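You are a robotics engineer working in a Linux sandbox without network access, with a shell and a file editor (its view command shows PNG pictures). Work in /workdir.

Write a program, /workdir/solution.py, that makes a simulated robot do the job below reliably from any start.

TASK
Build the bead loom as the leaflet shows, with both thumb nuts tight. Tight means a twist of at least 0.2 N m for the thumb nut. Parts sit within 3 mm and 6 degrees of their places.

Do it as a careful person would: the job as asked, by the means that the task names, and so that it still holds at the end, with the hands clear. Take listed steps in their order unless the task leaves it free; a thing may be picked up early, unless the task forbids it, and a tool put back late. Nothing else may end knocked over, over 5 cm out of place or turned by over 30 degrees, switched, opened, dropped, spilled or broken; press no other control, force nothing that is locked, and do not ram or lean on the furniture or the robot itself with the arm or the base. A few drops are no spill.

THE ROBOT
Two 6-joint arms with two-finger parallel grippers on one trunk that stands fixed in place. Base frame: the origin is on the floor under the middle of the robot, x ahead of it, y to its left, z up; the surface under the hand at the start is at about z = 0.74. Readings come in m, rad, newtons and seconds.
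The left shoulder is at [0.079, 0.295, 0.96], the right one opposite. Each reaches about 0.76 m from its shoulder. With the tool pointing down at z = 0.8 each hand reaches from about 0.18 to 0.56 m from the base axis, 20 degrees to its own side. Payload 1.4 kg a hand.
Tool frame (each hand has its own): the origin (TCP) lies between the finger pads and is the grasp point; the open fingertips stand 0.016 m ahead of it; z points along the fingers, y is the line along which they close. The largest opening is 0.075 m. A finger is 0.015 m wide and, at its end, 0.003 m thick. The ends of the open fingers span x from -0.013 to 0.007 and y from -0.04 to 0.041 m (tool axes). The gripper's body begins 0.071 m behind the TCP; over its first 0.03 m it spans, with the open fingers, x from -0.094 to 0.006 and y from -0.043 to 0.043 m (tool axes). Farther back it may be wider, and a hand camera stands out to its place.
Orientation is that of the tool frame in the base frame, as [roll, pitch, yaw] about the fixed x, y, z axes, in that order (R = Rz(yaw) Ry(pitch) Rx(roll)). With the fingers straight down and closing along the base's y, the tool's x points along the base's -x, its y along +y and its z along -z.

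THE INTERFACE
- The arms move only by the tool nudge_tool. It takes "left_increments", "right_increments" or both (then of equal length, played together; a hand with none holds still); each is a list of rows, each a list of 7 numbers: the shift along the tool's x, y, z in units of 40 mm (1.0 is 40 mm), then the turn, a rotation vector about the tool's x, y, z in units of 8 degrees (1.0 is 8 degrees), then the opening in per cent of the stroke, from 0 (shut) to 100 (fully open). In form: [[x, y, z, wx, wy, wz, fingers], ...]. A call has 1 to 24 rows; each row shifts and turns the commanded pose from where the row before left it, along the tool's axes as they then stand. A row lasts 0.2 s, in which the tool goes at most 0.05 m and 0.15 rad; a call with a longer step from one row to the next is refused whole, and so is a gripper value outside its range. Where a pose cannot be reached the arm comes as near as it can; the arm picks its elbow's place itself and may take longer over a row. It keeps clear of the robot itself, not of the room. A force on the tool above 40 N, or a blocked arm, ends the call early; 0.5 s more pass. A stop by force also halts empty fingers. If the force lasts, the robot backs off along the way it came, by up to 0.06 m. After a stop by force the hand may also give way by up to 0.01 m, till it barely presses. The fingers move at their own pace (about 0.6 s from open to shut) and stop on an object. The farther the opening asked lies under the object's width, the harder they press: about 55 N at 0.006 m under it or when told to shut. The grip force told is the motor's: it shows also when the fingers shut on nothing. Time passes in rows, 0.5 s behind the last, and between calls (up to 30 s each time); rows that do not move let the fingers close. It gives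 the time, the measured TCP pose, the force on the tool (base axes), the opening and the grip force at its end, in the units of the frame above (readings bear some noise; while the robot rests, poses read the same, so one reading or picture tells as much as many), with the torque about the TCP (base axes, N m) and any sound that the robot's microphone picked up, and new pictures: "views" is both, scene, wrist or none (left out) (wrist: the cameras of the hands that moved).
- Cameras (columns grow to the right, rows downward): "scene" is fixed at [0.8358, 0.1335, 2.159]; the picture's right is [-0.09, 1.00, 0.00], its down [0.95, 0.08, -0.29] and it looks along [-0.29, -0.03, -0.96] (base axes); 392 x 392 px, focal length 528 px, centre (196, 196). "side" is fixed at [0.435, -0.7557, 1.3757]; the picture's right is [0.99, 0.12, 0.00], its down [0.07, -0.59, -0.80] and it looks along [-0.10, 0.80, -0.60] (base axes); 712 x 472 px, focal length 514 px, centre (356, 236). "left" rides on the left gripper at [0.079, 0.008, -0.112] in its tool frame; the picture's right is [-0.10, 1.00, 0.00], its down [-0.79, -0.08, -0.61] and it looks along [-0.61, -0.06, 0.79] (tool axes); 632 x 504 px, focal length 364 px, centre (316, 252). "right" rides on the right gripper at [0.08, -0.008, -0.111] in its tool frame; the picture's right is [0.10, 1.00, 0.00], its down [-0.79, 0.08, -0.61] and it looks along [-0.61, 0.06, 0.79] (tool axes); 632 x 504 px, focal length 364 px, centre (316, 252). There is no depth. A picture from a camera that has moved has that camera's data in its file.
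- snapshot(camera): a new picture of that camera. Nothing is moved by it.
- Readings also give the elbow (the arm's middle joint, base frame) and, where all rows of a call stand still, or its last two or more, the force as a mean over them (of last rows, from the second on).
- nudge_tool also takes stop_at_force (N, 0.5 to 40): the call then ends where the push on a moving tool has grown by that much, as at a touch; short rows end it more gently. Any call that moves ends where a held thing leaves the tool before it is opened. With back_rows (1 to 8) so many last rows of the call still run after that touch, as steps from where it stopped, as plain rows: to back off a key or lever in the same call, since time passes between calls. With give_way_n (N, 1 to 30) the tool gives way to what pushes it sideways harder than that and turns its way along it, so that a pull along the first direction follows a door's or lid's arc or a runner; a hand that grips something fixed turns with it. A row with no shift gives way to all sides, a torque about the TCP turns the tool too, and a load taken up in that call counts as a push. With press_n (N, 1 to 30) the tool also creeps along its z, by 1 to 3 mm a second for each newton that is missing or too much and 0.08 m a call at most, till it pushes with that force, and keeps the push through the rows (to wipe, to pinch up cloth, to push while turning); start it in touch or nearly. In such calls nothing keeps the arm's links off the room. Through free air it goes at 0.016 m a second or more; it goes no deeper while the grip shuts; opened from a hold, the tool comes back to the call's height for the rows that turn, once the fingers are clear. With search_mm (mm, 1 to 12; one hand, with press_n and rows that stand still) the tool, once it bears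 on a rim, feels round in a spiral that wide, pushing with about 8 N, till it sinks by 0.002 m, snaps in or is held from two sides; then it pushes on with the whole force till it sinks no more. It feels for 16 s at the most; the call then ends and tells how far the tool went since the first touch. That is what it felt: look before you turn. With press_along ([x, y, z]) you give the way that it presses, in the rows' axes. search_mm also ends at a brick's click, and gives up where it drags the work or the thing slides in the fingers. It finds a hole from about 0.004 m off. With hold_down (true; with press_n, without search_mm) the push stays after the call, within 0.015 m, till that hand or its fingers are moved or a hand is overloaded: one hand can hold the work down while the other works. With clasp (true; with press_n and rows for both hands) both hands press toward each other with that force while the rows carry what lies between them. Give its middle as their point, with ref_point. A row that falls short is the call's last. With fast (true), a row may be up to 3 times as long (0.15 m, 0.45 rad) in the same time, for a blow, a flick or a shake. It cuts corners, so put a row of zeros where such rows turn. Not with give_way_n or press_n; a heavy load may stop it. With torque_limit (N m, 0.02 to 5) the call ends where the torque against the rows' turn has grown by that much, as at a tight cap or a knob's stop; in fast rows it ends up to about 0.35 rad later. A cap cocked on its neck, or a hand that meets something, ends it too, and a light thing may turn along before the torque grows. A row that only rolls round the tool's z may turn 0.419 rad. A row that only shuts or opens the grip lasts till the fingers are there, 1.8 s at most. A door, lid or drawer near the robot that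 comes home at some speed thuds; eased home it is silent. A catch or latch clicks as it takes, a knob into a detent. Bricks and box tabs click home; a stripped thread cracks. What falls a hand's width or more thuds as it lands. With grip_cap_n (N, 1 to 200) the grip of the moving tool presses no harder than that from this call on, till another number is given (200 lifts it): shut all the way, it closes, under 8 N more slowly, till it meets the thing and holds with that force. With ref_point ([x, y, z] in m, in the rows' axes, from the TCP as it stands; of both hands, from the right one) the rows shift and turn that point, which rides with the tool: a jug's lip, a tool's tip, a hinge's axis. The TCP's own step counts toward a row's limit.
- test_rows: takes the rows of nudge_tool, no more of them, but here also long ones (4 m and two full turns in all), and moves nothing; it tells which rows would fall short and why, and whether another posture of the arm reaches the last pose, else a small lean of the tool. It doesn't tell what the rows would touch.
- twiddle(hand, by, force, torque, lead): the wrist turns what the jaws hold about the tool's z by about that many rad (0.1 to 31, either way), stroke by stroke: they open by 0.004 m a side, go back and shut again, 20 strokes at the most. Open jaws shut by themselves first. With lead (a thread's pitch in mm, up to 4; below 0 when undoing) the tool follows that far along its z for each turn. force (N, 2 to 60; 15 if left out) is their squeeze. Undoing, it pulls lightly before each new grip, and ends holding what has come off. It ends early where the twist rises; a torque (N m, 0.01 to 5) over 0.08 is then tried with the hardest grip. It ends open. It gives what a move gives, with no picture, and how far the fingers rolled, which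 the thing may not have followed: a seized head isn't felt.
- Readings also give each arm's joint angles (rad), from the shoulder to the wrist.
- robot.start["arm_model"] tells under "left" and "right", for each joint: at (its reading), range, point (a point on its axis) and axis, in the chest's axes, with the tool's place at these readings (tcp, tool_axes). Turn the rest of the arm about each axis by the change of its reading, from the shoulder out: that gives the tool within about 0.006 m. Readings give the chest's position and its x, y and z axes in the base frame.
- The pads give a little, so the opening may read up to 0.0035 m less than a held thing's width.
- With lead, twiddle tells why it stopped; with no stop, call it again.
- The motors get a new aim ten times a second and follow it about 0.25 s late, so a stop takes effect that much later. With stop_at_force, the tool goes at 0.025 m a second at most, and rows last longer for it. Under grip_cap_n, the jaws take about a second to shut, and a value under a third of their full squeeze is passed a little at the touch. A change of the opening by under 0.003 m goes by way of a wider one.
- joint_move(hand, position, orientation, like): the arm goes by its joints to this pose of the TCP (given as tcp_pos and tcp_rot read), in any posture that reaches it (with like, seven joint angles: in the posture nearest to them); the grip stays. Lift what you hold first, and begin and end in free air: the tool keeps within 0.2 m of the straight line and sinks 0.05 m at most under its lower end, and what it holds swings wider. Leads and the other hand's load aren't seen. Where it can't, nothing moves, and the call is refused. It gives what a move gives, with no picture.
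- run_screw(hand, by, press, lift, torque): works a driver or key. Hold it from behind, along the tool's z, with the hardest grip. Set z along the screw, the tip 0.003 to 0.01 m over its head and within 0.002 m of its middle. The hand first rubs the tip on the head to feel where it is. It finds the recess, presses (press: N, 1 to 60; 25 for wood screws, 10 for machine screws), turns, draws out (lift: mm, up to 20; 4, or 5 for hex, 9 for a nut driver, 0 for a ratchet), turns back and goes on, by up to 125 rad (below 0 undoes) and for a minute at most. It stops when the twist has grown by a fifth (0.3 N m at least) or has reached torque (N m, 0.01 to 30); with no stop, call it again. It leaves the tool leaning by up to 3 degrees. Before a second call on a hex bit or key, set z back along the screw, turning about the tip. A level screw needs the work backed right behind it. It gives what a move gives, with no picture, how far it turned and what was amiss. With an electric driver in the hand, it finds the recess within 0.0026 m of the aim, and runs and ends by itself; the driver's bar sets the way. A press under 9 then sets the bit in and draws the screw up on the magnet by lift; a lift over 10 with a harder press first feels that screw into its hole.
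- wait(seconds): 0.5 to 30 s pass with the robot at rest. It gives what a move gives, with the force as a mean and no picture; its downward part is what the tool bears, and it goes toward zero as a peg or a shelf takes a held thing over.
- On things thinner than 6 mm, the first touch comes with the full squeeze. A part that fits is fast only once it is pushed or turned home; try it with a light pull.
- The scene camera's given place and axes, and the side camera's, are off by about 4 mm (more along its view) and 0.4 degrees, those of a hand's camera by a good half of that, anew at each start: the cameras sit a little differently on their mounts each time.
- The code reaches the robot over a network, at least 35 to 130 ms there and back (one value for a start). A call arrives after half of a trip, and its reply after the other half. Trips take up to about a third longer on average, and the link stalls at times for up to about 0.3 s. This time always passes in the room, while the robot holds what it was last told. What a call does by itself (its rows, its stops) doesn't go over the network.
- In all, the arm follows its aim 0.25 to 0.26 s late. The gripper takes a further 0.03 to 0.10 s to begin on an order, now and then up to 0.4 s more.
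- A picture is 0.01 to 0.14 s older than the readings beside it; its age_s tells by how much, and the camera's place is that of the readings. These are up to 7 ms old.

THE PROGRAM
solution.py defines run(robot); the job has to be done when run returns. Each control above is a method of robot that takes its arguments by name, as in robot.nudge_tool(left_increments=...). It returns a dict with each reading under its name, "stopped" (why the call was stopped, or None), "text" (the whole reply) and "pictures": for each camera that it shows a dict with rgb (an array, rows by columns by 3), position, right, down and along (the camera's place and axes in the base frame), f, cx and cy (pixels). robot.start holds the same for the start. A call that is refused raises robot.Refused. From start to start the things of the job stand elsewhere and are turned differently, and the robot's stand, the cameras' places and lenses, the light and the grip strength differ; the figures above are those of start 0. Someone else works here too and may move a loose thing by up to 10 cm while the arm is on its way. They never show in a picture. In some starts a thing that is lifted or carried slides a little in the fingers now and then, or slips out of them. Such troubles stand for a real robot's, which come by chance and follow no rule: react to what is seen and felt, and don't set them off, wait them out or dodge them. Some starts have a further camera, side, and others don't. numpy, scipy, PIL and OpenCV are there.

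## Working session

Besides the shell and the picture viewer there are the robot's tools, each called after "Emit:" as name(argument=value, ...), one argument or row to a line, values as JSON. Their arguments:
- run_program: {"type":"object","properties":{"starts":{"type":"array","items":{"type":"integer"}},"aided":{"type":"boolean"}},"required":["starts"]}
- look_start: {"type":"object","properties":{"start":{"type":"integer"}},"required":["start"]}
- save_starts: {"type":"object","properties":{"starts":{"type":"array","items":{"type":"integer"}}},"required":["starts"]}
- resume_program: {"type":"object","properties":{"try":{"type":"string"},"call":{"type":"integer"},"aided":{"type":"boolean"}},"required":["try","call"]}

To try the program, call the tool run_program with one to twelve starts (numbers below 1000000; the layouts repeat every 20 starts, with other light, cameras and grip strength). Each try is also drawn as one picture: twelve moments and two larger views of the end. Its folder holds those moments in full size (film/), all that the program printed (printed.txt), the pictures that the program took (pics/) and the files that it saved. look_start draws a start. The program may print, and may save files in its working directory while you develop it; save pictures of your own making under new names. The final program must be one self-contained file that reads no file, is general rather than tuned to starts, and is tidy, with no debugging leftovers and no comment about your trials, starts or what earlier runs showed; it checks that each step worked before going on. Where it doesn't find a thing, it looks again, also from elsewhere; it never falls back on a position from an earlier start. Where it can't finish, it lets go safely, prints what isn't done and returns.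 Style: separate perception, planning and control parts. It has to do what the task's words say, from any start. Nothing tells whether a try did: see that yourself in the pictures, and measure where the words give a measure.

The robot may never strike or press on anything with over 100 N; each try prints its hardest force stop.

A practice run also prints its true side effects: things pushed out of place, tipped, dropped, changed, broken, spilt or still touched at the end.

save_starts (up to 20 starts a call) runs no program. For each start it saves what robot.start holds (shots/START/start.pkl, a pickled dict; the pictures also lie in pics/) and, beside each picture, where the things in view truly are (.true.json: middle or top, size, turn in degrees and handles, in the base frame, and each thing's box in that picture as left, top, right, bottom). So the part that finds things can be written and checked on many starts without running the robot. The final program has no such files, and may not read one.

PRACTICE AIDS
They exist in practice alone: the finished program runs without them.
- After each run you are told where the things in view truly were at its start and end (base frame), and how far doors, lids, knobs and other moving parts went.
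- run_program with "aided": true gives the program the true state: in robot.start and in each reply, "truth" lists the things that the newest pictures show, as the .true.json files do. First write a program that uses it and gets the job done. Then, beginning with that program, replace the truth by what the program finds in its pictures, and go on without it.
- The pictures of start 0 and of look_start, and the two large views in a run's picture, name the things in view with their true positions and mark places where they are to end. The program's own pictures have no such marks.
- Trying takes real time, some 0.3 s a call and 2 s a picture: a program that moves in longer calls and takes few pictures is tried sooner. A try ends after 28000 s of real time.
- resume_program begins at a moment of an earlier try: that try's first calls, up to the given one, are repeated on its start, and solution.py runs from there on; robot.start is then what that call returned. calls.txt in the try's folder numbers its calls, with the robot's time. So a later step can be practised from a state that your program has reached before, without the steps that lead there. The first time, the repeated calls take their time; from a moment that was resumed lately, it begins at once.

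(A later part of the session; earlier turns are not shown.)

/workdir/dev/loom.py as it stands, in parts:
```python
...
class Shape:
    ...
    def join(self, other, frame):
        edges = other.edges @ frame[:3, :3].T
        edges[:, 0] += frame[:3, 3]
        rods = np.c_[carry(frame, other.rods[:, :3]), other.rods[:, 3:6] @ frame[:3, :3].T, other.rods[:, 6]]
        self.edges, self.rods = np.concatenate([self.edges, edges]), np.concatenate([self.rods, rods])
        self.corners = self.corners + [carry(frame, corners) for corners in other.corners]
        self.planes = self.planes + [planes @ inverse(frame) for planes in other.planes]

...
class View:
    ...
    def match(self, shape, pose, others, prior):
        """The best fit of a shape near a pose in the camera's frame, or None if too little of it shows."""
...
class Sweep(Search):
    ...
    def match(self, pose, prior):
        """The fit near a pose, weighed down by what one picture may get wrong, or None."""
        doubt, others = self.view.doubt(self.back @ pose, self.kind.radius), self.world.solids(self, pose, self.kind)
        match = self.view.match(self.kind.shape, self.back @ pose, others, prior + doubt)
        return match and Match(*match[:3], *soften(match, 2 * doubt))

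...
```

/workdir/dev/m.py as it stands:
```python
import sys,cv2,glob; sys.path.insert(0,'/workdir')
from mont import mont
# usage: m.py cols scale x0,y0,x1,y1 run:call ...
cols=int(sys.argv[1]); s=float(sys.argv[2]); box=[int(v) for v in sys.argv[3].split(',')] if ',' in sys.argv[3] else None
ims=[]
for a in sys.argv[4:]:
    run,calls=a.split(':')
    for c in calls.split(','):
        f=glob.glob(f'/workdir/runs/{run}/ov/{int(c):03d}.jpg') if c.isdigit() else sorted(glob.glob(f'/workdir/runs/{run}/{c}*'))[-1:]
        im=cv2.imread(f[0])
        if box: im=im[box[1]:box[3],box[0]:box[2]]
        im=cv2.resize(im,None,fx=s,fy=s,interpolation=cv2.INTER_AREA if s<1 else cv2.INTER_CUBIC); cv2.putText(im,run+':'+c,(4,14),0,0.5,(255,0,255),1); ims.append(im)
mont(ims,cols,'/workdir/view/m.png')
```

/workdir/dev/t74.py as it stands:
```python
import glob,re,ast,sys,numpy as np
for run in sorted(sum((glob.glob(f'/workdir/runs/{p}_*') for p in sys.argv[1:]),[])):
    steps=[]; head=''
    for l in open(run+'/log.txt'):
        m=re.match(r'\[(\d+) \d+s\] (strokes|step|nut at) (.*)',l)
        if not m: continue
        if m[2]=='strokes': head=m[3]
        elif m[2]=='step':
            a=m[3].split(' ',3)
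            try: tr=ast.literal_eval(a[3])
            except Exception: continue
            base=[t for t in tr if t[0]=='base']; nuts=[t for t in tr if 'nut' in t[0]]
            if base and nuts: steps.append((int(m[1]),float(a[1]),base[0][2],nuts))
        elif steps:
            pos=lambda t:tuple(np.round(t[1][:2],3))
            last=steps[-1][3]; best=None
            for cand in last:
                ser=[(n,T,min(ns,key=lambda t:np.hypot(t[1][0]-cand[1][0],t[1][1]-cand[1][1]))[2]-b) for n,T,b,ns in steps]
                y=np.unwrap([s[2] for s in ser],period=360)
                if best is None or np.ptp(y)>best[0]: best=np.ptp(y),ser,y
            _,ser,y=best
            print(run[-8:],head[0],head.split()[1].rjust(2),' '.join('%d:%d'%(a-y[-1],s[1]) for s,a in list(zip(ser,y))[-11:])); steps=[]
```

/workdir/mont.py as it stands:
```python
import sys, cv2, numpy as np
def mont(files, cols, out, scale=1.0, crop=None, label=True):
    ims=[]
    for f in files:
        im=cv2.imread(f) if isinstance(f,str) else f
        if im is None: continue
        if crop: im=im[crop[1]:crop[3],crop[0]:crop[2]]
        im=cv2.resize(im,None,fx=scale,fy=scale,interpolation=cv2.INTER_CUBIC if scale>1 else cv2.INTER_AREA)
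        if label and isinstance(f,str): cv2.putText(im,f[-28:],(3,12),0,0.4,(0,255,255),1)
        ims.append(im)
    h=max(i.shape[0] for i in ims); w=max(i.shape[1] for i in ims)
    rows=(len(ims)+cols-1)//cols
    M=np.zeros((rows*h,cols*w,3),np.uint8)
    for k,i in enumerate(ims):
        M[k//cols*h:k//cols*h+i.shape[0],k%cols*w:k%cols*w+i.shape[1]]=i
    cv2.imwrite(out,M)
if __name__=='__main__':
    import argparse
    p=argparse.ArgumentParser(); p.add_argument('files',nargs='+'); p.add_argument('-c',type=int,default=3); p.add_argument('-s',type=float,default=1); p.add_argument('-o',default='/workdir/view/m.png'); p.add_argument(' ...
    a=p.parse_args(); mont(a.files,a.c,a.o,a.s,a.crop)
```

```bash
cd /workdir && grep -n "strokes\|\] step\|nut at\|\] stroke " runs/039_start142/log.txt | cut -c1-90 | sed -n '1p;38,110p'; python dev/t74.py 030 032 034 039
```

```text
276:[279 704s] strokes right 35 385 340
389:[399 1001s] stroke 1620 [-0.5 -0.3  1.2] [('base', [0.505, 0.001, 0.766], 31.0), (' nu
392:[402 1008s] stroke 1665 [-0.2 -1.7 -1.5] [('base', [0.505, 0.001, 0.766], 31.0), (' nu
395:[405 1016s] stroke 1710 [ 0.4 -0.5 -0.4] [('base', [0.505, 0.001, 0.766], 31.0), (' nu
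398:[408 1024s] stroke 1755 [-4.5 -2.3 -5.2] [('base', [0.505, 0.001, 0.766], 31.0), (' nu
401:[411 1032s] stroke 1800 [ 0.8 -1.6 -1.2] [('base', [0.505, 0.001, 0.766], 31.0), (' nu
404:[415 1040s] stroke 1845 [ 0.2 -0.4  0.3] [('base', [0.505, 0.001, 0.766], 31.0), (' nu
407:[418 1048s] stroke 1890 [-1.1 -1.8  1.9] [('base', [0.505, 0.001, 0.766], 31.0), (' nu
410:[421 1056s] stroke 1935 [-1.8 -2.6 -3.3] [('base', [0.505, 0.001, 0.766], 31.0), (' nu
413:[424 1063s] stroke 1980 [-0.4  0.8 -0.7] [('base', [0.505, 0.001, 0.766], 31.0), (' nu
416:[427 1071s] stroke 2025 [-0.1  0.7 -0.7] [('base', [0.505, 0.001, 0.766], 31.0), (' nu
419:[430 1078s] stroke 2070 [-3. -2. -5.] [('base', [0.505, 0.001, 0.766], 31.0), (' nut',
422:[434 1087s] stroke 2115 [-1.1 -0.2 -5.2] [('base', [0.505, 0.001, 0.766], 31.0), (' nu
423:[437 1090s] step 375 7.00 -0.00 [('base', [0.505, 0.001, 0.766], 31.0), (' nut', [0.57
424:[438 1092s] step 365 7.00 -0.00 [('base', [0.505, 0.001, 0.766], 31.0), (' nut', [0.57
425:[439 1093s] step 355 5.00 -0.00 [('base', [0.505, 0.001, 0.766], 31.0), (' nut', [0.57
426:[440 1094s] step 345 8.00 -0.00 [('base', [0.505, 0.001, 0.766], 31.0), (' nut', [0.57
427:[441 1096s] step 335 10.00 -0.00 [('base', [0.505, 0.001, 0.766], 31.0), (' nut', [0.5
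429:[444 1101s] stroke 2165 [-2.1  0.1 -5.2] [('base', [0.505, 0.001, 0.766], 31.0), (' nu
430:[447 1105s] step 375 10.00 -0.00 [('base', [0.505, 0.001, 0.766], 31.0), (' nut', [0.5
431:[448 1106s] step 365 9.00 -0.00 [('base', [0.505, 0.001, 0.766], 31.0), (' nut', [0.57
432:[449 1108s] step 355 13.00 -0.00 [('base', [0.505, 0.001, 0.766], 31.0), (' nut', [0.5
433:[450 1109s] step 345 16.00 -0.00 [('base', [0.505, 0.001, 0.766], 31.0), (' nut', [0.5
434:[451 1111s] step 335 25.00 -0.00 [('base', [0.505, 0.001, 0.766], 31.0), (' nut', [0.5
436:[455 1117s] stroke 2215 [-4.  -1.9 -5.5] [('base', [0.505, 0.001, 0.766], 31.0), (' nu
437:[458 1120s] step 375 17.00 -0.00 [('base', [0.505, 0.0, 0.766], 31.0), (' nut', [0.575
438:[459 1122s] step 365 14.00 -0.00 [('base', [0.505, 0.0, 0.766], 31.0), (' nut', [0.575
439:[460 1123s] step 355 38.00 -0.00 [('base', [0.505, 0.001, 0.766], 31.0), (' nut', [0.5
441:[461 1124s] step 351 16.00 -0.00 [('base', [0.505, 0.0, 0.766], 31.0), (' nut', [0.575
442:[462 1126s] step 341 18.00 -0.00 [('base', [0.505, 0.0, 0.766], 31.0), (' nut', [0.575
443:[463 1127s] step 331 20.00 -0.00 [('base', [0.505, 0.0, 0.766], 31.0), (' nut', [0.575
445:[466 1133s] stroke 2269 [-0.4  1.1 -0.1] [('base', [0.505, 0.0, 0.766], 31.0), (' nut'
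446:[469 1136s] step 375 67.00 -0.00 [('base', [0.505, 0.001, 0.766], 31.0), (' nut', [0.5
448:[470 1137s] step 371 66.00 -0.00 [('base', [0.505, 0.001, 0.766], 31.0), (' nut', [0.5
450:[473 1141s] nut at [ 0.1 -0.1 -0.2] [('base', [0.505, 0.0, 0.766], 31.0), (' nut', [0.
471:[493 1181s] strokes right 20 265 105
476:[499 1194s] stroke 0 [ 0.1 -1.5 -0.7] [('base', [0.505, 0.0, 0.766], 31.0), (' nut', [
479:[502 1205s] stroke 160 [-0.5 -0.3  0.8] [('base', [0.505, 0.0, 0.766], 31.0), (' nut',
482:[505 1215s] stroke 320 [-1.1 -1.8  0.7] [('base', [0.505, 0.0, 0.766], 31.0), (' nut',
485:[508 1226s] stroke 480 [-2.4 -0.2  1.2] [('base', [0.505, 0.0, 0.766], 31.0), (' nut',
488:[511 1237s] stroke 640 [-1.1  0.6  0.5] [('base', [0.505, 0.0, 0.766], 31.0), (' nut',
491:[515 1249s] stroke 800 [-0.6  0.   1.8] [('base', [0.505, 0.0, 0.766], 31.0), (' nut',
494:[518 1259s] stroke 960 [ 0.6 -2.5  0.4] [('base', [0.505, 0.0, 0.766], 31.0), (' nut',
497:[521 1270s] stroke 1120 [0.2 0.5 1.6] [('base', [0.505, 0.0, 0.766], 31.0), (' nut', [
500:[524 1281s] stroke 1280 [-0.9  0.4  3.5] [('base', [0.505, 0.0, 0.766], 31.0), (' nut'
503:[527 1292s] stroke 1440 [-0.4 -0.8  1.3] [('base', [0.505, 0.0, 0.766], 31.0), (' nut'
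506:[530 1302s] stroke 1600 [-2.4  0.7  2.8] [('base', [0.505, 0.0, 0.766], 31.0), (' nut'
509:[534 1314s] stroke 1760 [-0.8  1.2  0.1] [('base', [0.504, 0.0, 0.766], 31.0), (' nut'
512:[537 1325s] stroke 1920 [ 0.1 -2.2  2.1] [('base', [0.504, 0.0, 0.766], 31.0), (' nut'
515:[540 1336s] stroke 2080 [-1.   0.7  1.7] [('base', [0.504, 0.0, 0.766], 31.0), (' nut'
516:[543 1339s] step 255 4.00 -0.00 [('base', [0.504, 0.0, 0.766], 31.0), (' nut', [0.575,
517:[544 1341s] step 245 10.00 -0.00 [('base', [0.504, 0.0, 0.766], 31.0), (' nut', [0.575
518:[545 1342s] step 235 8.00 -0.00 [('base', [0.504, 0.0, 0.766], 31.0), (' nut', [0.575,
519:[546 1343s] step 225 6.00 -0.00 [('base', [0.504, 0.0, 0.766], 31.0), (' nut', [0.575,
520:[547 1345s] step 215 9.00 -0.00 [('base', [0.504, 0.0, 0.766], 31.0), (' nut', [0.575,
521:[548 1346s] step 205 5.00 -0.00 [('base', [0.504, 0.0, 0.766], 31.0), (' nut', [0.575,
522:[549 1347s] step 195 6.00 -0.00 [('base', [0.504, 0.0, 0.766], 31.0), (' nut', [0.575,
523:[550 1349s] step 185 10.00 -0.00 [('base', [0.504, 0.0, 0.766], 31.0), (' nut', [0.575
524:[551 1350s] step 175 15.00 -0.00 [('base', [0.504, 0.0, 0.766], 31.0), (' nut', [0.575
525:[552 1352s] step 165 15.00 -0.00 [('base', [0.504, 0.0, 0.766], 31.0), (' nut', [0.575
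526:[553 1353s] step 155 15.00 -0.00 [('base', [0.504, 0.0, 0.766], 31.0), (' nut', [0.575
527:[554 1354s] step 145 18.00 -0.00 [('base', [0.504, 0.0, 0.766], 31.0), (' nut', [0.575
528:[555 1356s] step 135 25.00 -0.00 [('base', [0.504, 0.0, 0.766], 31.0), (' nut', [0.575
529:[556 1357s] step 131 19.00 -0.00 [('base', [0.504, 0.0, 0.766], 31.0), (' nut', [0.575
530:[557 1358s] step 121 34.00 -0.00 [('base', [0.504, 0.0, 0.766], 31.0), (' nut', [0.575
532:[558 1359s] step 117 33.00 0.01 [('base', [0.504, 0.0, 0.766], 31.0), (' nut', [0.574,
534:[559 1361s] step 113 45.00 0.03 [('base', [0.504, 0.0, 0.766], 31.0), (' nut', [0.574,
536:[560 1362s] step 109 40.00 0.04 [('base', [0.504, 0.0, 0.766], 31.0), (' nut', [0.574,
538:[561 1364s] step 105 38.00 0.06 [('base', [0.504, 0.0, 0.766], 31.0), (' nut', [0.574,
540:[565 1372s] stroke 2240 [-0.7  0.2  1. ] [('base', [0.504, 0.0, 0.766], 31.0), (' nut'
541:[568 1375s] step 255 54.00 -0.00 [('base', [0.504, 0.0, 0.766], 31.0), (' nut', [0.574
543:[569 1376s] step 251 56.00 -0.00 [('base', [0.504, 0.0, 0.766], 31.0), (' nut', [0.574
545:[572 1380s] nut at [-0.3 -0.2 -0.4] [('base', [0.504, 0.0, 0.766], 31.0), (' nut', [0.
start120 l 20 38:18 29:27 25:30 21:30 18:37 14:42 10:44 7:49 4:53 0:59
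start120 l 20 36:20 26:30 22:30 19:32 15:41 11:42 7:48 4:52 0:58
start121 l 20 27:22 18:31 14:33 10:37 7:40 3:50 0:56
start121 l 20 31:24 22:37 18:40 14:39 10:47 7:44 4:52 0:59
start122 l 25 35:23 26:32 22:33 18:39 14:43 10:47 7:47 3:52 0:58
start122 r 20 33:22 23:31 20:32 16:36 13:42 9:41 5:50 3:53 0:56
start123 l 20 40:18 30:24 21:29 17:37 13:38 10:44 6:47 3:53 0:58
start123 r 20 30:28 26:26 22:32 19:37 14:41 11:45 7:46 4:49 0:60
start124 l 20 38:20 29:28 25:27 22:34 17:38 14:38 10:47 7:49 3:55 0:61
start124 r 20 41:18 32:24 23:30 18:37 15:39 11:48 7:47 4:55 0:59
start125 l 20 33:25 30:23 20:32 17:38 13:36 9:47 6:53 5:50 4:53 0:59
start125 r 20 33:22 24:28 21:33 17:35 13:40 9:44 6:50 3:53 0:61
start126 l 20 19:32 15:32 11:40 8:45 4:49 0:59
start126 r 20 22:29 18:32 14:34 10:39 6:43 3:49 0:56
start127 l 20 39:19 30:26 26:27 22:32 18:37 15:39 11:44 8:49 4:52 0:57
start127 r 20 42:18 33:26 29:26 25:27 22:35 18:34 14:40 10:46 7:48 4:56 0:63
start128 l 20 60:13 50:16 40:18 31:22 21:29 17:30 13:38 10:40 7:49 3:51 0:57
start128 r 25 40:20 31:31 27:30 23:37 20:35 16:43 13:48 11:48 7:52 1:60 0:54
start129 l 20 33:28 30:33 26:32 22:38 18:37 15:40 14:47 10:49 7:51 4:52 0:62
start129 r 20 34:28 31:31 27:29 24:33 20:37 16:46 13:49 9:47 6:52 3:58 0:64
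start130 l 20 42:19 33:27 29:27 25:30 21:31 17:36 14:41 10:43 7:44 4:51 0:59
start130 r 20 37:28 33:25 29:31 25:38 21:36 18:42 14:49 12:49 9:54 3:60 0:65
start131 l 20 53:13 43:14 33:22 24:30 20:30 16:35 13:39 10:38 6:43 4:52 0:53
start131 r 20 56:9 47:19 37:22 28:26 24:31 20:38 17:35 13:42 9:44 3:55 0:55
start132 l 20 49:15 39:24 29:27 26:26 22:32 18:37 14:41 11:49 7:50 3:54 0:65
start132 l 20 62:14 52:12 42:19 32:22 22:30 19:30 15:38 11:42 7:50 4:51 0:61
start133 l 20 47:15 37:21 27:27 24:32 20:29 16:38 13:34 9:47 6:46 3:52 0:53
start133 l 20 61:11 51:8 41:16 31:17 22:28 18:29 14:31 10:33 7:38 5:42 0:46
start134 l 20 46:18 36:22 27:26 23:30 20:26 16:34 12:38 9:42 6:45 4:51 0:55
start134 r 20 52:14 43:19 33:25 29:23 20:36 17:40 13:43 10:44 6:50 3:53 0:57
start135 l 20 56:16 46:13 36:20 27:27 23:25 19:36 16:35 12:44 9:46 3:55 0:52
start135 l 20 41:14 32:25 28:29 24:30 21:33 17:34 13:36 10:44 6:46 3:50 0:56
start136 l 20 57:13 47:16 37:21 28:28 25:29 20:31 17:34 14:44 11:43 4:50 0:58
start136 r 25 55:14 45:20 35:22 26:27 22:29 18:34 15:37 11:40 7:46 4:52 0:56
start137 l 20 56:15 47:17 37:21 28:28 24:27 20:38 17:36 14:39 11:45 4:55 0:57
start137 r 20 48:24 38:19 29:26 25:27 21:35 18:39 14:42 10:41 6:49 3:54 0:55
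start138 l 20 54:13 44:19 35:20 25:25 21:32 18:37 14:36 10:45 7:48 3:55 0:55
start138 r 20 65:12 55:12 46:11 36:15 27:24 18:35 14:35 11:43 7:45 4:53 0:55
start139 l 20 54:11 44:16 34:22 25:30 21:32 17:35 14:42 10:41 7:49 3:50 0:56
start139 r 30 45:20 35:27 32:25 28:34 24:37 20:37 17:46 13:47 10:54 3:60 0:70
start140 l 20 35:25 30:30 27:29 23:30 20:35 16:42 13:46 10:49 7:51 3:53 0:60
start140 l 20 55:13 44:15 35:22 25:30 22:30 18:33 14:35 10:44 6:41 3:54 0:51
start141 l 20 57:12 47:15 38:20 28:28 24:32 21:35 17:37 14:39 11:48 4:59 0:62
start141 l 20 47:16 37:19 28:27 24:28 20:26 17:34 13:39 10:39 6:45 2:48 0:57
start142 r 35 74:13 64:16 54:25 44:17 34:14 26:38 21:16 11:18 2:20 0:67 0:66
start142 r 20 57:15 47:18 37:25 33:19 24:34 20:33 16:45 12:40 9:38 3:54 0:56
start143 l 20 57:15 47:15 37:19 28:26 24:25 20:31 17:30 14:35 11:36 4:52 0:59
start143 r 20 60:12 50:15 40:18 31:23 21:31 17:32 14:36 10:39 6:47 3:52 0:55
start144 l 20 49:15 39:16 30:27 26:29 22:28 18:36 15:38 11:41 6:47 3:52 0:54
start144 r 20 53:17 44:18 34:22 24:31 21:35 17:39 13:39 10:45 7:48 4:54 0:58
start145 l 20 48:17 39:20 29:27 25:30 21:33 18:36 14:43 10:43 7:51 3:52 0:57
start145 r 20 55:13 45:18 36:24 26:30 22:33 19:35 15:40 11:42 7:48 3:52 0:58
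start146 l 20 60:11 50:20 41:19 31:24 21:31 18:37 14:42 10:43 7:47 3:53 0:58
start146 r 20 52:14 42:14 32:20 23:25 19:30 15:29 12:35 9:38 6:43 5:44 0:50
tart2005 l 20 57:12 47:20 37:21 28:27 24:30 21:33 17:38 14:38 11:40 4:53 0:60
tart2005 r 20 47:16 37:23 29:28 25:31 22:33 18:33 14:42 10:45 7:50 4:53 0:60
```

```bash
cd /workdir && ls runs/039_start142/ov | tr '\n' ' ' | tail -c 700; echo; python dev/m.py 2 1 - 039_start142:465,469,470,473 ; sed -n '444,450p' runs/039_start142/log.txt | cut -c1-400; grep -n "^46[5-9]\|^47[0-3]" runs/039_start142/calls.txt | cut -c1-250
```

```text
jpg 576.jpg 578.jpg 579.jpg 580.jpg 583.jpg 585.jpg 587.jpg 588.jpg 589.jpg 590.jpg 591.jpg 592.jpg 595.jpg 599.jpg 601.jpg 602.jpg 603.jpg 604.jpg 605.jpg 608.jpg 611.jpg 613.jpg 614.jpg 615.jpg 616.jpg 617.jpg 620.jpg 624.jpg 626.jpg 627.jpg 628.jpg 629.jpg 632.jpg 634.jpg 636.jpg 637.jpg 638.jpg 639.jpg 640.jpg 643.jpg 647.jpg 649.jpg 650.jpg 651.jpg 652.jpg 653.jpg 654.jpg 657.jpg 660.jpg 662.jpg 663.jpg 664.jpg 667.jpg 672.jpg 674.jpg 675.jpg 676.jpg 677.jpg 678.jpg 681.jpg 683.jpg 685.jpg 686.jpg 687.jpg 688.jpg 689.jpg 690.jpg 691.jpg 694.jpg 696.jpg 698.jpg 699.jpg 700.jpg 701.jpg 702.jpg 703.jpg 706.jpg 708.jpg 710.jpg 711.jpg 712.jpg 713.jpg 714.jpg 715.jpg 718.jpg 723.jpg 726.jpg 
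[465 1131s]    see r base 0.90/117 | bad:  | hand [-1.1  1.1  0.1]
[466 1133s] stroke 2269 [-0.4  1.1 -0.1] [('base', [0.505, 0.0, 0.766], 31.0), (' nut', [0.576, 0.042, 0.787], 81.0)]
[469 1136s] step 375 67.00 -0.00 [('base', [0.505, 0.001, 0.766], 31.0), (' nut', [0.575, 0.043, 0.787], 80.0)]
[470 1137s]    see r base 0.90/107 | bad:  | hand [-0.5 -0.4  0.4]
[470 1137s] step 371 66.00 -0.00 [('base', [0.505, 0.001, 0.766], 31.0), (' nut', [0.575, 0.042, 0.787], 80.0)]
[473 1141s]    see r base 0.89/96 nut 0.81/87 | bad:  | hand [-0.5  0.4  0.3]
[473 1141s] nut at [ 0.1 -0.1 -0.2] [('base', [0.505, 0.0, 0.766], 31.0), (' nut', [0.576, 0.042, 0.787], 79.0)]
465:465 1131.2 s nudge_tool
466:466 1132.8 s nudge_tool
467:467 1133.8 s nudge_tool
468:468 1134.9 s nudge_tool
469:469 1136.3 s nudge_tool
470:470 1137.4 s nudge_tool
471:471 1138.5 s nudge_tool
472:472 1139.7 s nudge_tool
473:473 1141.2 s nudge_toolTraceback (most recent call last):
  File "/workdir/dev/m.py", line 10, in <module>
    im=cv2.imread(f[0])
                  ~^^^
IndexError: list index out of range
```

```bash
cd /workdir && python dev/m.py 2 1 - 039_start142:460,465,470,473
```

```text
Traceback (most recent call last):
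  File "/workdir/dev/m.py", line 10, in <module>
    im=cv2.imread(f[0])
                  ~^^^
IndexError: list index out of range
```

View /workdir/view/m.png

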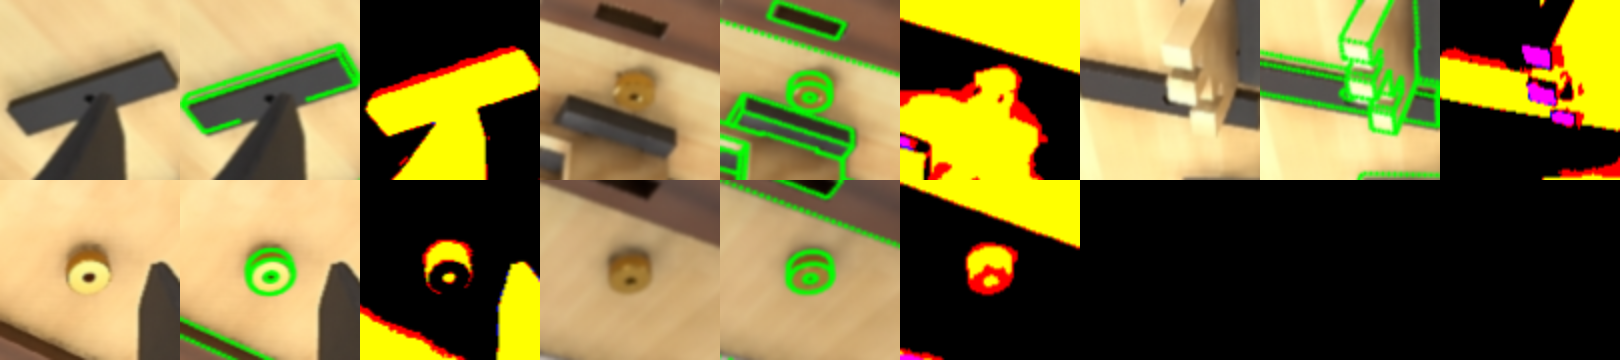

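```bash
cd /workdir && ls runs/039_start142/ov | grep "^4[5-7]" | tr '\n' ' '; cat dev/m.py; ls runs/039_start142/pics | grep "^4[5-7]" | tr '\n' ' '
```

```text
453.jpg 461.jpg 465.jpg 470.jpg 473.jpg 476.jpg 478.jpg 479.jpg import sys,cv2,glob; sys.path.insert(0,'/workdir')
from mont import mont
# usage: m.py cols scale x0,y0,x1,y1 run:call ...
cols=int(sys.argv[1]); s=float(sys.argv[2]); box=[int(v) for v in sys.argv[3].split(',')] if ',' in sys.argv[3] else None
ims=[]
for a in sys.argv[4:]:
    run,calls=a.split(':')
    for c in calls.split(','):
        f=glob.glob(f'/workdir/runs/{run}/ov/{int(c):03d}.jpg') if c.isdigit() else sorted(glob.glob(f'/workdir/runs/{run}/{c}*'))[-1:]
        im=cv2.imread(f[0])
        if box: im=im[box[1]:box[3],box[0]:box[2]]
        im=cv2.resize(im,None,fx=s,fy=s,interpolation=cv2.INTER_AREA if s<1 else cv2.INTER_CUBIC); cv2.putText(im,run+':'+c,(4,14),0,0.5,(255,0,255),1); ims.append(im)
mont(ims,cols,'/workdir/view/m.png')
451_right.json 451_right.png 454_right.json 454_right.png 458_right.json 458_right.png 461_right.json 461_right.png 464_right.json 464_right.png 467_right.json 467_right.png 471_right.json 471_right.png 474_right.json 474_right.png 477_right.json 477_right.png 
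```

```bash
cd /workdir && python dev/m.py 2 1 - 039_start142:461,465,470,473
```

```text
(no output)
```

View /workdir/view/m.png

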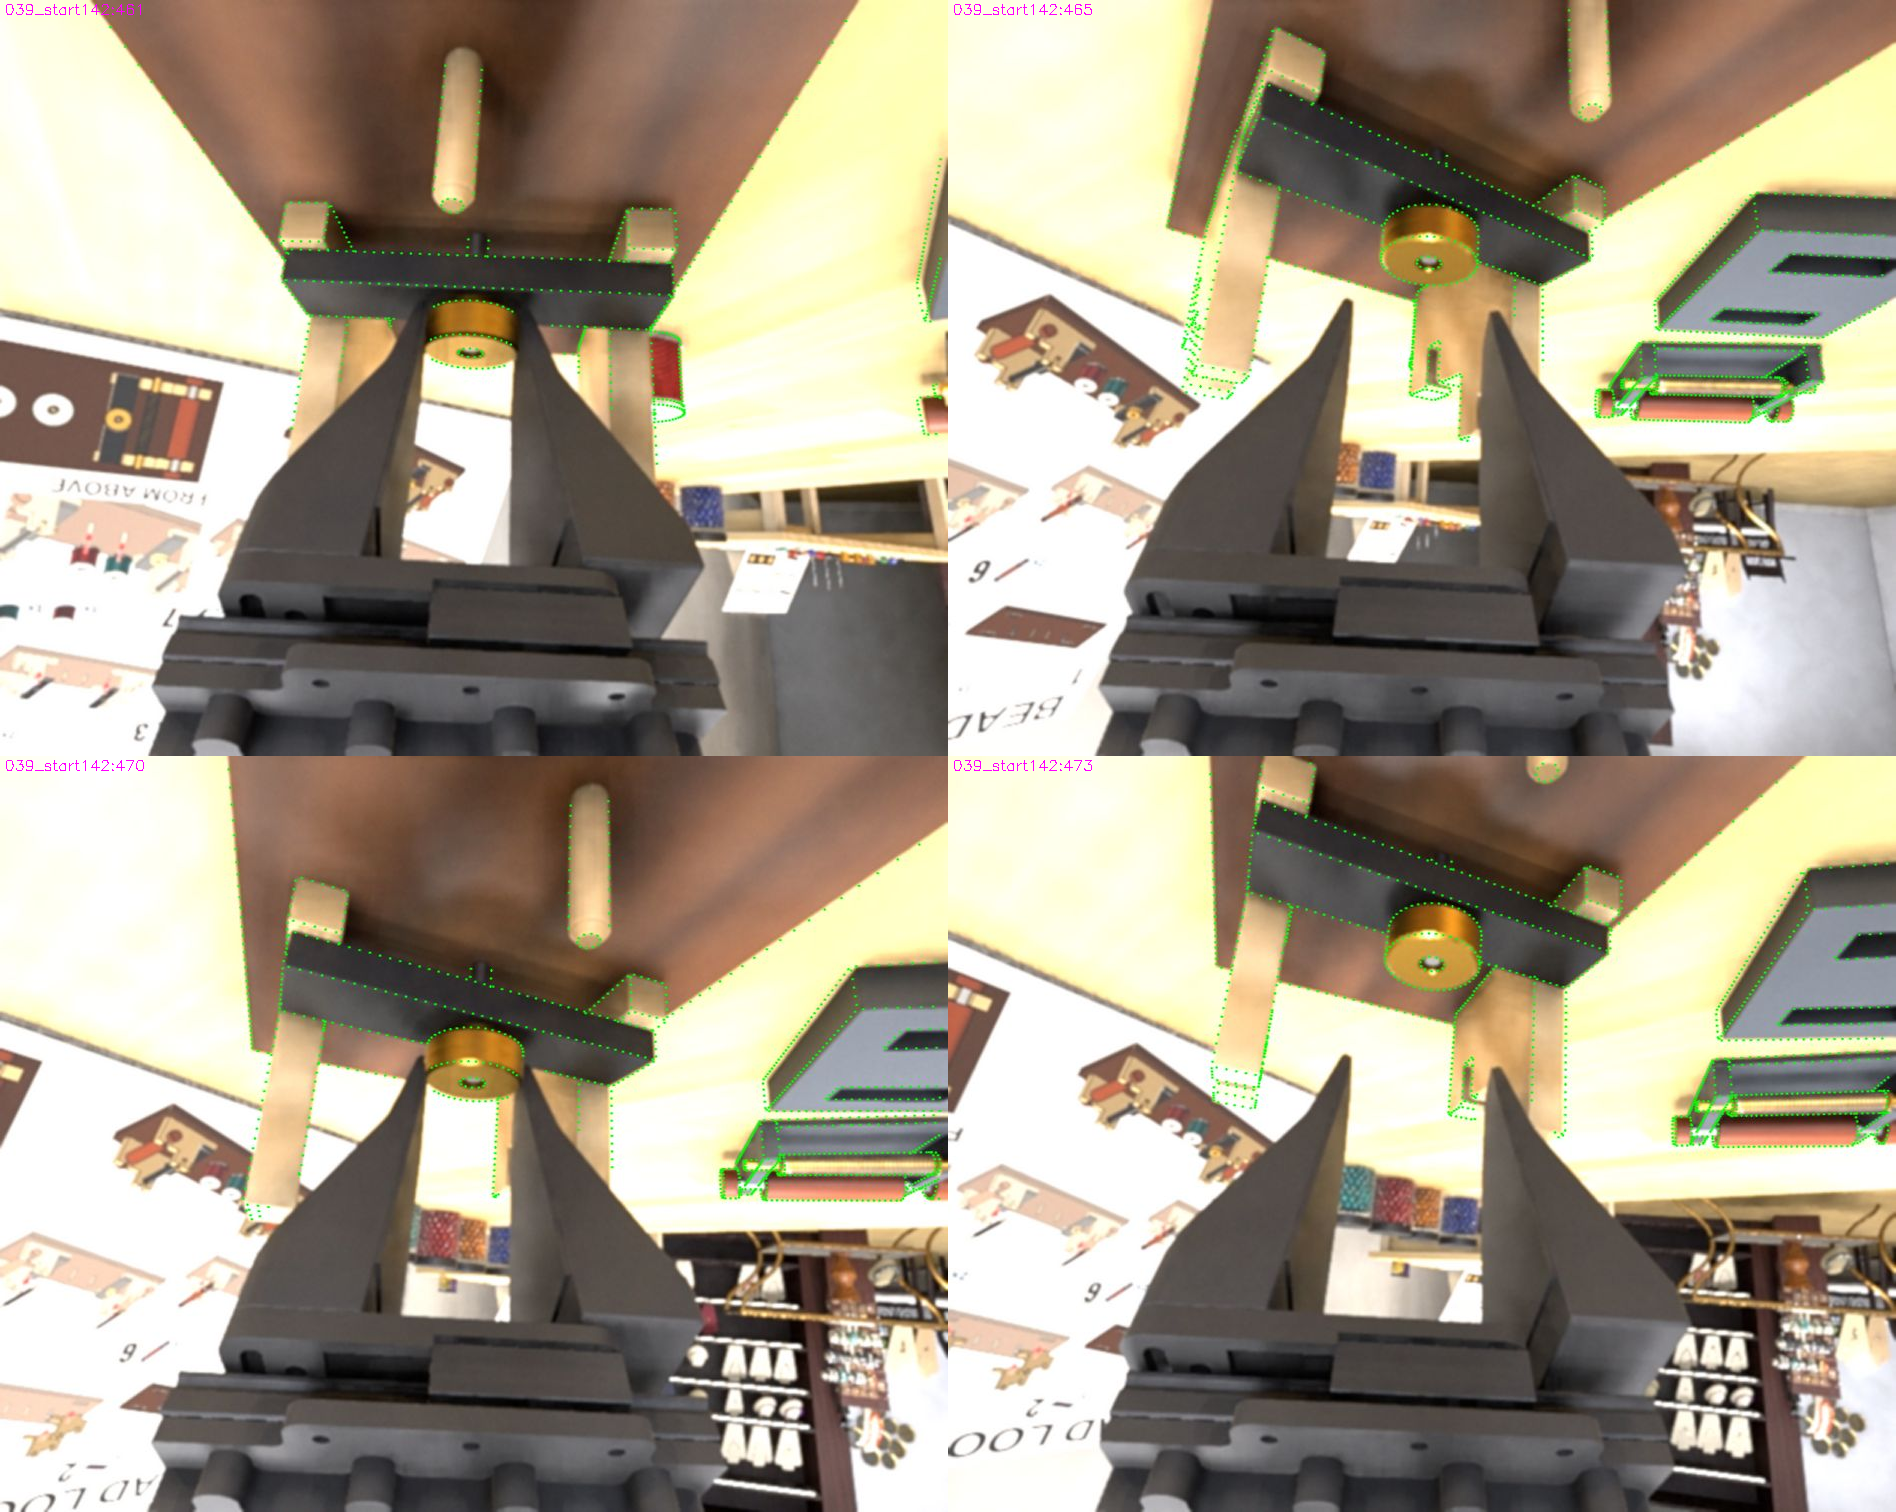

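```bash
cd /workdir && cat > dev/t75.py <<'EOF'
import glob,re,ast,sys,numpy as np
for run in sorted(sum((glob.glob(f'/workdir/runs/{p}_*') for p in sys.argv[1:]),[])):
    steps=[]; head=''
    for l in open(run+'/log.txt'):
        m=re.match(r'\[(\d+) \d+s\] (strokes|stroke|step|nut at) (.*)',l)
        if not m: continue
        if m[2]=='strokes': head=m[3]; continue
        i=m[3].find("[('")
        if i<0: continue
        try: tr=ast.literal_eval(m[3][i:])
        except Exception: continue
        base=[t for t in tr if t[0]=='base']; nuts=[t for t in tr if 'nut' in t[0]]
        if m[2]=='stroke': cmd=float(m[3].split()[0])
        if base and nuts: steps.append((int(m[1]),m[2],base[0][2],nuts))
        if m[2]=='nut at' and steps:
            best=None
            for cand in steps[-1][3]:
                ser=[min(ns,key=lambda t:np.hypot(t[1][0]-cand[1][0],t[1][1]-cand[1][1]))[2]-b for n,k,b,ns in steps]
                d=(-np.diff(ser)+40)%360-40
                if best is None or d.sum()>best: best=d.sum()
            print(run[-8:],head,'true',best,'cmd',cmd); steps=[]
EOF
python dev/t75.py 030 032 034 039
```

```text
start120 left 20 320 160 true 2212.0 cmd 2240.0
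start120 left 20 495 335 true 2211.0 cmd 2240.0
start121 left 20 320 160 true 2207.0 cmd 2210.0
start121 left 20 510 350 true 2213.0 cmd 2400.0
start122 left 25 330 260 true 2212.0 cmd 2240.0
start122 right 20 255 95 true 2209.0 cmd 2240.0
start123 left 20 320 160 true 2212.0 cmd 2240.0
start123 right 20 540 420 true 2211.0 cmd 2400.0
start124 left 20 320 160 true 2214.0 cmd 2240.0
start124 right 20 200 40 true 2212.0 cmd 2240.0
start125 left 20 320 160 true 2213.0 cmd 2240.0
start125 right 20 520 420 true 2310.0 cmd 2400.0
start126 left 20 320 160 true 2208.0 cmd 2240.0
start126 right 20 200 40 true 2208.0 cmd 2240.0
start127 left 20 320 160 true 2212.0 cmd 2240.0
start127 right 20 200 40 true 2215.0 cmd 2240.0
start128 left 20 320 160 true 2211.0 cmd 2242.0
start128 right 25 510 435 true 2214.0 cmd 2258.0
start129 left 20 320 160 true 2216.0 cmd 2080.0
start129 right 20 200 40 true 2216.0 cmd 2242.0
start130 left 20 320 160 true 2213.0 cmd 2080.0
start130 right 20 200 40 true 2218.0 cmd 2242.0
start131 left 20 320 160 true 2210.0 cmd 2080.0
start131 right 20 200 40 true 2212.0 cmd 2240.0
start132 left 20 320 160 true 2215.0 cmd 2240.0
start132 left 20 495 330 true 2210.0 cmd 2145.0
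start133 left 20 320 160 true 2212.0 cmd 2080.0
start133 left 20 500 340 true 2205.0 cmd 2080.0
start134 left 20 320 160 true 2209.0 cmd 2080.0
start134 right 20 200 40 true 2212.0 cmd 2080.0
start135 left 20 320 160 true 2210.0 cmd 2240.0
start135 left 20 495 330 true 2211.0 cmd 2145.0
start136 left 20 320 160 true 2213.0 cmd 2240.0
start136 right 25 510 435 true 2208.0 cmd 2180.0
start137 left 20 320 160 true 2213.0 cmd 2240.0
start137 right 20 200 40 true 2211.0 cmd 2080.0
start138 left 20 320 160 true 2211.0 cmd 2080.0
start138 right 20 200 40 true 2208.0 cmd 2080.0
start139 left 20 290 140 true 2210.0 cmd 2100.0
start139 right 30 500 445 true 2219.0 cmd 2263.0
start140 left 20 320 160 true 2215.0 cmd 2080.0
start140 left 20 495 345 true 2210.0 cmd 2100.0
start141 left 20 320 160 true 2215.0 cmd 2240.0
start141 left 20 510 350 true 2208.0 cmd 2080.0
start142 right 35 385 340 true 2230.0 cmd 2269.0
start142 right 20 265 105 true 2212.0 cmd 2240.0
start143 left 20 320 160 true 2211.0 cmd 2240.0
start143 right 20 540 420 true 2210.0 cmd 2160.0
start144 left 20 320 160 true 2211.0 cmd 2240.0
start144 right 20 200 40 true 2212.0 cmd 2080.0
start145 left 20 320 160 true 2212.0 cmd 2080.0
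start145 right 20 520 420 true 2211.0 cmd 2200.0
start146 left 20 320 160 true 2211.0 cmd 2080.0
start146 right 20 200 40 true 2208.0 cmd 2080.0
tart2005 left 20 320 160 true 2212.0 cmd 2240.0
tart2005 right 20 520 420 true 2212.0 cmd 2200.0
```

```bash
cd /workdir && python - <<'EOF'
import pickle,numpy as np
np.set_printoptions(precision=3,suppress=True,linewidth=200)
L=pickle.load(open('runs/039_start142/log.pkl','rb'))
print(type(L),len(L),type(L[0]), L[0].keys() if isinstance(L[0],dict) else [type(x) for x in L[0]])
EOF
sed -n 1,80p dev/stub.py
```

```text
import sys; sys.path.insert(0,'/workdir/dev')
from harness import *
def body(spy):
    plan=json.load(open('/workdir/dev/inject.json')).get(str(start_number()),[])
    inject(spy,{(k,n):f for k,n,f in plan}); loom.run(spy)
run=wrap(body,3200)Traceback (most recent call last):
  File "<stdin>", line 4, in <module>
KeyError: 0
```

```bash
cd /workdir && python - <<'EOF'
import pickle,numpy as np
np.set_printoptions(precision=3,suppress=True,linewidth=200)
L=pickle.load(open('runs/039_start142/log.pkl','rb'))
print(type(L),list(L)[:10])
for k in L:
    print(k,type(L[k]), len(L[k]) if hasattr(L[k],'__len__') else '')
    break
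EOF
sed -n 1,70p dev/harness.py
```

```text
<class 'dict'> ['calls', 'views', 'moves']
calls <class 'list'> 727
import os; os.environ['OMP_NUM_THREADS']='1'; os.environ['OPENBLAS_NUM_THREADS']='1'
import sys; sys.path.insert(0,'/workdir/dev'); sys.path.insert(0,'/workdir')
import loom, json, time, pickle, traceback, re
from loom import *
import models
cv2.setNumThreads(1)
np.set_printoptions(precision=1,suppress=True,linewidth=200)
KINDS={k.name:k for k in vars(loom).values() if isinstance(k,Kind)}
def mm(M): M=M.copy(); M[:3,3]*=1000; return M
def truth(s):
    th=json.load(open(f'/workdir/shots/{s%20}/pics/000_scene.true.json'))['things']
    out=[(n,mm(M)) for n,M in models.truth_poses(th)]
    sp=[t['name'].replace(' thread','') for t in th if 'spool' in t['name']]
    return [(sp.pop(0) if n=='spool' else n,M) for n,M in out]
def overlay(w,view,s=1,jaws=False):
    im=cv2.resize(np.clip(view.image[:,:,::-1],0,255).astype(np.uint8),None,fx=s,fy=s,interpolation=cv2.INTER_CUBIC)
    back=inverse(view.camera.pose)
    items=[(b.kind.shape,b.pose,w.solids(view,b.pose,b.kind,[b])) for b in w.bodies if b.known]
    if jaws: items.append((Hand.JAWS,view.camera.parent.pose,[]))
    for sh,P,so in items:
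        for p in view.samples(sh,back@P,so).pixels: cv2.circle(im,tuple(int(v) for v in ((p+.5)*s-.5)*16),16 if s>1.5 else 10,(0,255,0),-1,cv2.LINE_AA,4)
    return im
class Watchdog(BaseException): pass
class Spy:
    "wraps the robot: logs every call"
    def __init__(s,robot,limit): s.r=robot; s.start=robot.start; s.Refused=robot.Refused; s.n=0; s.log=[]; s.out=open('log.txt','w',buffering=1); s.clock=0; s.limit=limit; s.troubles=0
    def say(s,*a):
        f=lambda x:'%.2f'%x if isinstance(x,float) else '' if x is None else [(t['name'][-4:],t['centre'],t['yaw']) for t in x if 'base' in t['name'] or 'nut' in t['name'] and t['centre'][2]>.77] if isinstance(x,list) and x and isinstance(x[0],dict) else x
        print('[%d %.0fs]'%(s.n,s.clock),*map(f,a),file=s.out)
    def __getattr__(s,name):
        if name.startswith('__'): raise AttributeError(name)
        def call(**k):
            if s.clock>s.limit or os.path.exists('/workdir/STOP'): raise Watchdog()
            try: r=getattr(s.r,name)(**k)
            except s.Refused as e: s.say('!! refused',name,e); raise
            s.n+=1; s.clock=r.get('clock',s.clock)
            s.log.append((s.n,name,k,{a:b for a,b in r.items() if a!='pictures'}))
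            t=r['text']; odd=[l for l in t.split('\n') if not re.match(r'^(clock|left_|right_|chest|truth|left joints|right joints)',l) and l.strip()]
            if r.get('stopped') or re.search('short|reach|meet|sound|heard|click|thud',t): s.say('!!',name,'|',' '.join(odd)[:300])
            return r
        return call
def init_truth(w,s):
    tr=truth(s)
    for b in w.bodies:
        if not b.parent and b.kind is not LEAFLET:
            i=[n for n,M in tr].index(b.kind.name); b.put_on_table(tr.pop(i)[1])
def instrument(spy):
    os.makedirs('ov',exist_ok=True); spy.views=[]; spy.moves=[]
    Worker.note=lambda self,*a: spy.say(*a)
    observe=World.observe
    def observe2(self,view,first=()):
        hand=view.camera.parent; before=hand.pose; m=observe(self,view,first)
        cv2.imwrite('ov/%03d.jpg'%spy.n,overlay(self,view,1.5),[1,80])
        spy.say('   see',hand.name[0],' '.join('%s %.2f/%d'%(b.kind.name[:5],m[b].score,m[b].count) if m.get(b) else b.kind.name[:5]+' -' for b in first),'| bad:',' '.join('%s %.2f/%d'%(b.kind.name[:5],x.score,x.count) for b,x in m.items() if x and x.score<.55 and b not in first),'| hand',to_twist(inverse(before)@hand.pose)[:3])
        spy.views.append((spy.n,hand.name,hand.parent.readings,hand.parent.drive,hand.pose,hand.camera.pose,[(b.kind.name,b.pose) for b in self.bodies if b.known],hand.width))
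        return m
    World.observe=observe2
    put,lose=Body.put_on_table,Body.lose
    def put2(self,pose): put(self,pose); spy.say('found',self.kind.name,pose[:3,3],np.degrees(np.arctan2(pose[1,0],pose[0,0])))
    def lose2(self): lose(self); spy.say('LOST',self.kind.name,self.pose[:3,3])
    Body.put_on_table,Body.lose=put2,lose2
    sweep=Worker.sweep
    def sweep2(self,body,hand):
        t=time.process_time(); sweep(self,body,hand); key=body.kind.name
        tr=[(x['centre'],x['yaw'],x['tilt']) for c in spy.log[-1:] for x in c[3].get('truth') or [] if (key in x['name'] or key.replace(' ',' thread ') in x['name']) and 'stand' not in x['name'] and 'rest' not in x['name'] and norm(np.array(x['centre'])*1000-body.pose[:3,3])<250]
        spy.say('   swept %.1fs'%(time.process_time()-t),body.found,str(tr))
    Worker.sweep=sweep2
    play=Arm.play
    def play2(self,commands,*a,**k):
        q0,c0=self.readings,self.command; play(self,commands,*a,**k)
```

```bash
cd /workdir && python - <<'EOF'
import pickle,numpy as np,re
np.set_printoptions(precision=2,suppress=True,linewidth=200)
L=pickle.load(open('runs/039_start142/log.pkl','rb'))['calls']
for n,name,k,r in L:
    if 444<=n<=473 or 553<=n<=569:
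        odd=[l for l in r['text'].split('\n') if not re.match(r'^(clock|left_|right_|chest|truth|left joints|right joints)',l) and l.strip()]
        nut=[(t['yaw']) for t in r.get('truth') or [] if 'nut' in t['name'] and t['centre'][2]>.77]
        print(n,name[:5],np.array(r['right_wrist_force']),np.array(r['right_wrist_torque']),'%.1f'%(r['right_width']*1000),np.array(r['right_joint angles'])[[0,1,3,4,5,6]],nut,' '.join(odd)[:60])
EOF
```

```text
444 nudge [-3.1 -1.6  1.6] [-0.06  0.04 -0.03] 37.3 [ 0.56  1.2   0.73  0.61  1.35 -0.38] [-176.0] 
445 nudge [-3.9 -2.4 -0.1] [ 0.03  0.   -0.02] 37.3 [ 0.57  1.2   0.72  0.61  1.35 -0.38] [-176.0] 
446 nudge [1.8 0.8 0.5] [ 0.    0.08 -0.01] 24.6 [ 0.56  1.2   0.72  0.61  1.35 -0.38] [-176.0] 
447 nudge [ 5.1  3.7 -0.2] [0.06 0.02 0.1 ] 24.6 [ 0.59  1.15  0.82  0.52  1.46 -0.22] [174.0] 
448 nudge [6.5 3.7 0.8] [-0.03  0.12  0.09] 24.6 [ 0.6   1.14  0.84  0.49  1.57 -0.06] [164.0] 
449 nudge [-4.9 -3.4  2.1] [0.01 0.   0.13] 24.6 [0.62 1.15 0.83 0.51 1.68 0.09] [154.0] 
450 nudge [-4.9 -3.8  1.8] [ 0.02 -0.09  0.16] 24.6 [0.64 1.18 0.76 0.57 1.79 0.26] [144.0] 
451 nudge [-5.5 -5.2  1.2] [ 0.26 -0.14  0.25] 24.6 [0.66 1.22 0.67 0.65 1.9  0.42] [134.0] 
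452 nudge [-0.4 -0.1  0.4] [ 0.18 -0.11  0.02] 24.6 [0.66 1.23 0.65 0.66 1.9  0.42] [134.0] 
453 nudge [-7.1 -3.6 -0.7] [ 0.02 -0.04 -0.06] 36.9 [ 0.56  1.17  0.71  0.65  1.35 -0.38] [134.0] 
454 joint [-6.3 -3.5 -0.9] [ 0.    0.01 -0.03] 36.9 [ 0.56  1.17  0.69  0.66  1.35 -0.38] [134.0] 
455 nudge [-3.9 -2.9  1.3] [-0.06  0.02 -0.04] 36.9 [ 0.56  1.19  0.75  0.61  1.35 -0.38] [134.0] 
456 nudge [5.2 3.  2. ] [-0.07 -0.02 -0.02] 36.9 [ 0.56  1.19  0.75  0.61  1.35 -0.38] [134.0] 
457 nudge [5.4 2.3 0.7] [-0.05  0.11  0.01] 24.6 [ 0.56  1.19  0.75  0.6   1.35 -0.38] [134.0] 
458 nudge [ 6.1  2.8 -0.2] [0.08 0.01 0.17] 24.6 [ 0.58  1.14  0.85  0.51  1.45 -0.23] [124.0] 
459 nudge [ 7.1  4.  -0.1] [0.03 0.04 0.14] 24.6 [ 0.6   1.13  0.87  0.49  1.57 -0.07] [114.0] 
460 nudge [-5.2 -5.3  1.9] [0.02 0.02 0.38] 24.6 [0.62 1.14 0.85 0.51 1.66 0.07] [106.0] 
461 nudge [-5.2 -4.9  1.1] [0.02 0.1  0.16] 24.6 [0.63 1.16 0.82 0.53 1.72 0.16] [101.0] 
462 nudge [-4.9 -4.4  1.6] [0.03 0.13 0.18] 24.6 [0.65 1.19 0.74 0.61 1.83 0.33] [91.0] 
463 nudge [-5.1 -5.1  0.9] [-0.03  0.13  0.2 ] 24.6 [0.67 1.28 0.57 0.75 1.92 0.49] [82.0] 
464 nudge [5.3 3.7 2.8] [0.05 0.15 0.03] 24.6 [0.67 1.27 0.58 0.74 1.92 0.49] [81.0] 
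465 nudge [-3.4 -1.6  0.3] [-0.04 -0.04 -0.04] 36.2 [ 0.56  1.2   0.65  0.67  1.35 -0.38] [81.0] 
466 nudge [ 5.3  4.2 -0.8] [-0.05  0.06 -0.06] 36.2 [ 0.56  1.2   0.71  0.62  1.35 -0.38] [81.0] 
467 nudge [-3.  -1.5  0.1] [ 0.03 -0.03  0.01] 36.2 [ 0.56  1.2   0.71  0.62  1.35 -0.38] [81.0] 
468 nudge [-2.4 -1.9 -0.5] [ 0.02 -0.06 -0.02] 24.0 [ 0.56  1.2   0.71  0.62  1.35 -0.38] [80.0] 
469 nudge [7.4 2.6 1.2] [-0.01  0.11  0.67] 24.0 [ 0.58  1.15  0.81  0.54  1.44 -0.27] [80.0] 
470 nudge [6.1 2.  1.5] [-0.01  0.07  0.66] 24.1 [ 0.59  1.15  0.82  0.53  1.49 -0.21] [80.0] 
471 nudge [-3.4 -2.8  0.3] [ 0.08 -0.07  0.08] 24.1 [ 0.59  1.14  0.83  0.52  1.48 -0.21] [79.0] 
472 nudge [-1.2 -1.8 -1. ] [ 0.04 -0.01  0.  ] 37.4 [ 0.59  1.14  0.83  0.52  1.48 -0.21] [79.0] 
473 nudge [-0.6 -0.4 -3.3] [ 0.03 -0.04  0.01] 37.4 [ 0.59  1.12  0.73  0.62  1.48 -0.21] [79.0] 
553 nudge [-3.5 -3.2  2. ] [0.   0.05 0.15] 24.4 [0.65 0.69 1.59 0.52 1.75 0.47] [80.0, -140.0] 
554 nudge [-2.1 -3.1  1.8] [0.04 0.03 0.18] 24.4 [0.65 0.7  1.57 0.57 1.8  0.64] [80.0, -150.0] 
555 nudge [-3.6 -3.9  1.6] [ 0.13 -0.07  0.25] 24.4 [0.65 0.72 1.53 0.62 1.84 0.82] [80.0, -160.0] 
556 nudge [-3.  -1.5  1.9] [-0.05  0.11  0.19] 24.4 [0.66 0.73 1.52 0.65 1.87 0.89] [80.0, -164.0] 
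557 nudge [-3.  -3.4  2.5] [ 0.17 -0.07  0.34] 24.4 [0.66 0.75 1.48 0.72 1.9  1.07] [80.0, -173.0] 
558 nudge [-3.2 -3.4  2.1] [ 0.08 -0.02  0.33] 24.4 [0.66 0.76 1.46 0.75 1.91 1.14] [80.0, -177.0] 
559 nudge [-3.6 -4.5  1.5] [ 0.27 -0.12  0.45] 24.3 [0.67 0.77 1.44 0.79 1.92 1.22] [80.0, 179.0] 
560 nudge [-2.7 -3.9  1.4] [0.2  0.09 0.4 ] 24.3 [0.67 0.78 1.42 0.82 1.93 1.29] [80.0, 175.0] 
561 nudge [-3.1 -4.4  2.3] [0.07 0.09 0.38] 24.4 [0.68 0.79 1.4  0.86 1.95 1.36] [80.0, 172.0] 
562 nudge [-0.3 -1.3  0.1] [0.05 0.03 0.05] 24.4 [0.67 0.79 1.4  0.86 1.95 1.37] [80.0, 172.0] 
563 nudge [-3.8 -1.4  0.6] [-0.02 -0.03  0.01] 37.3 [ 0.58  0.77  1.35  0.93  1.23 -1.46] [80.0, 172.0] 
564 joint [-4.4 -2.4 -0.7] [-0.02 -0.02 -0.07] 37.3 [ 0.58  0.78  1.35  0.93  1.23 -1.46] [80.0, 172.0] 
565 nudge [ 0.6 -0.4  1.9] [0.01 0.06 0.04] 37.3 [ 0.59  0.8   1.39  0.87  1.24 -1.46] [80.0, 172.0] 
566 nudge [ 1.6  0.6 -0.1] [-0.03  0.03  0.  ] 37.3 [ 0.58  0.8   1.39  0.87  1.24 -1.46] [80.0, 172.0] 
567 nudge [2.4 0.6 0.1] [ 0.    0.01 -0.03] 24.8 [ 0.58  0.8   1.39  0.87  1.24 -1.46] [80.0, 172.0] 
568 nudge [2.5 1.1 1.1] [ 0.07 -0.07  0.54] 24.7 [ 0.59  0.77  1.45  0.79  1.25 -1.32] [80.0, 166.0] 
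569 nudge [3.4 0.8 1.3] [0.07 0.03 0.56] 24.7 [ 0.59  0.76  1.46  0.76  1.26 -1.26] [80.0, 163.0] 
```

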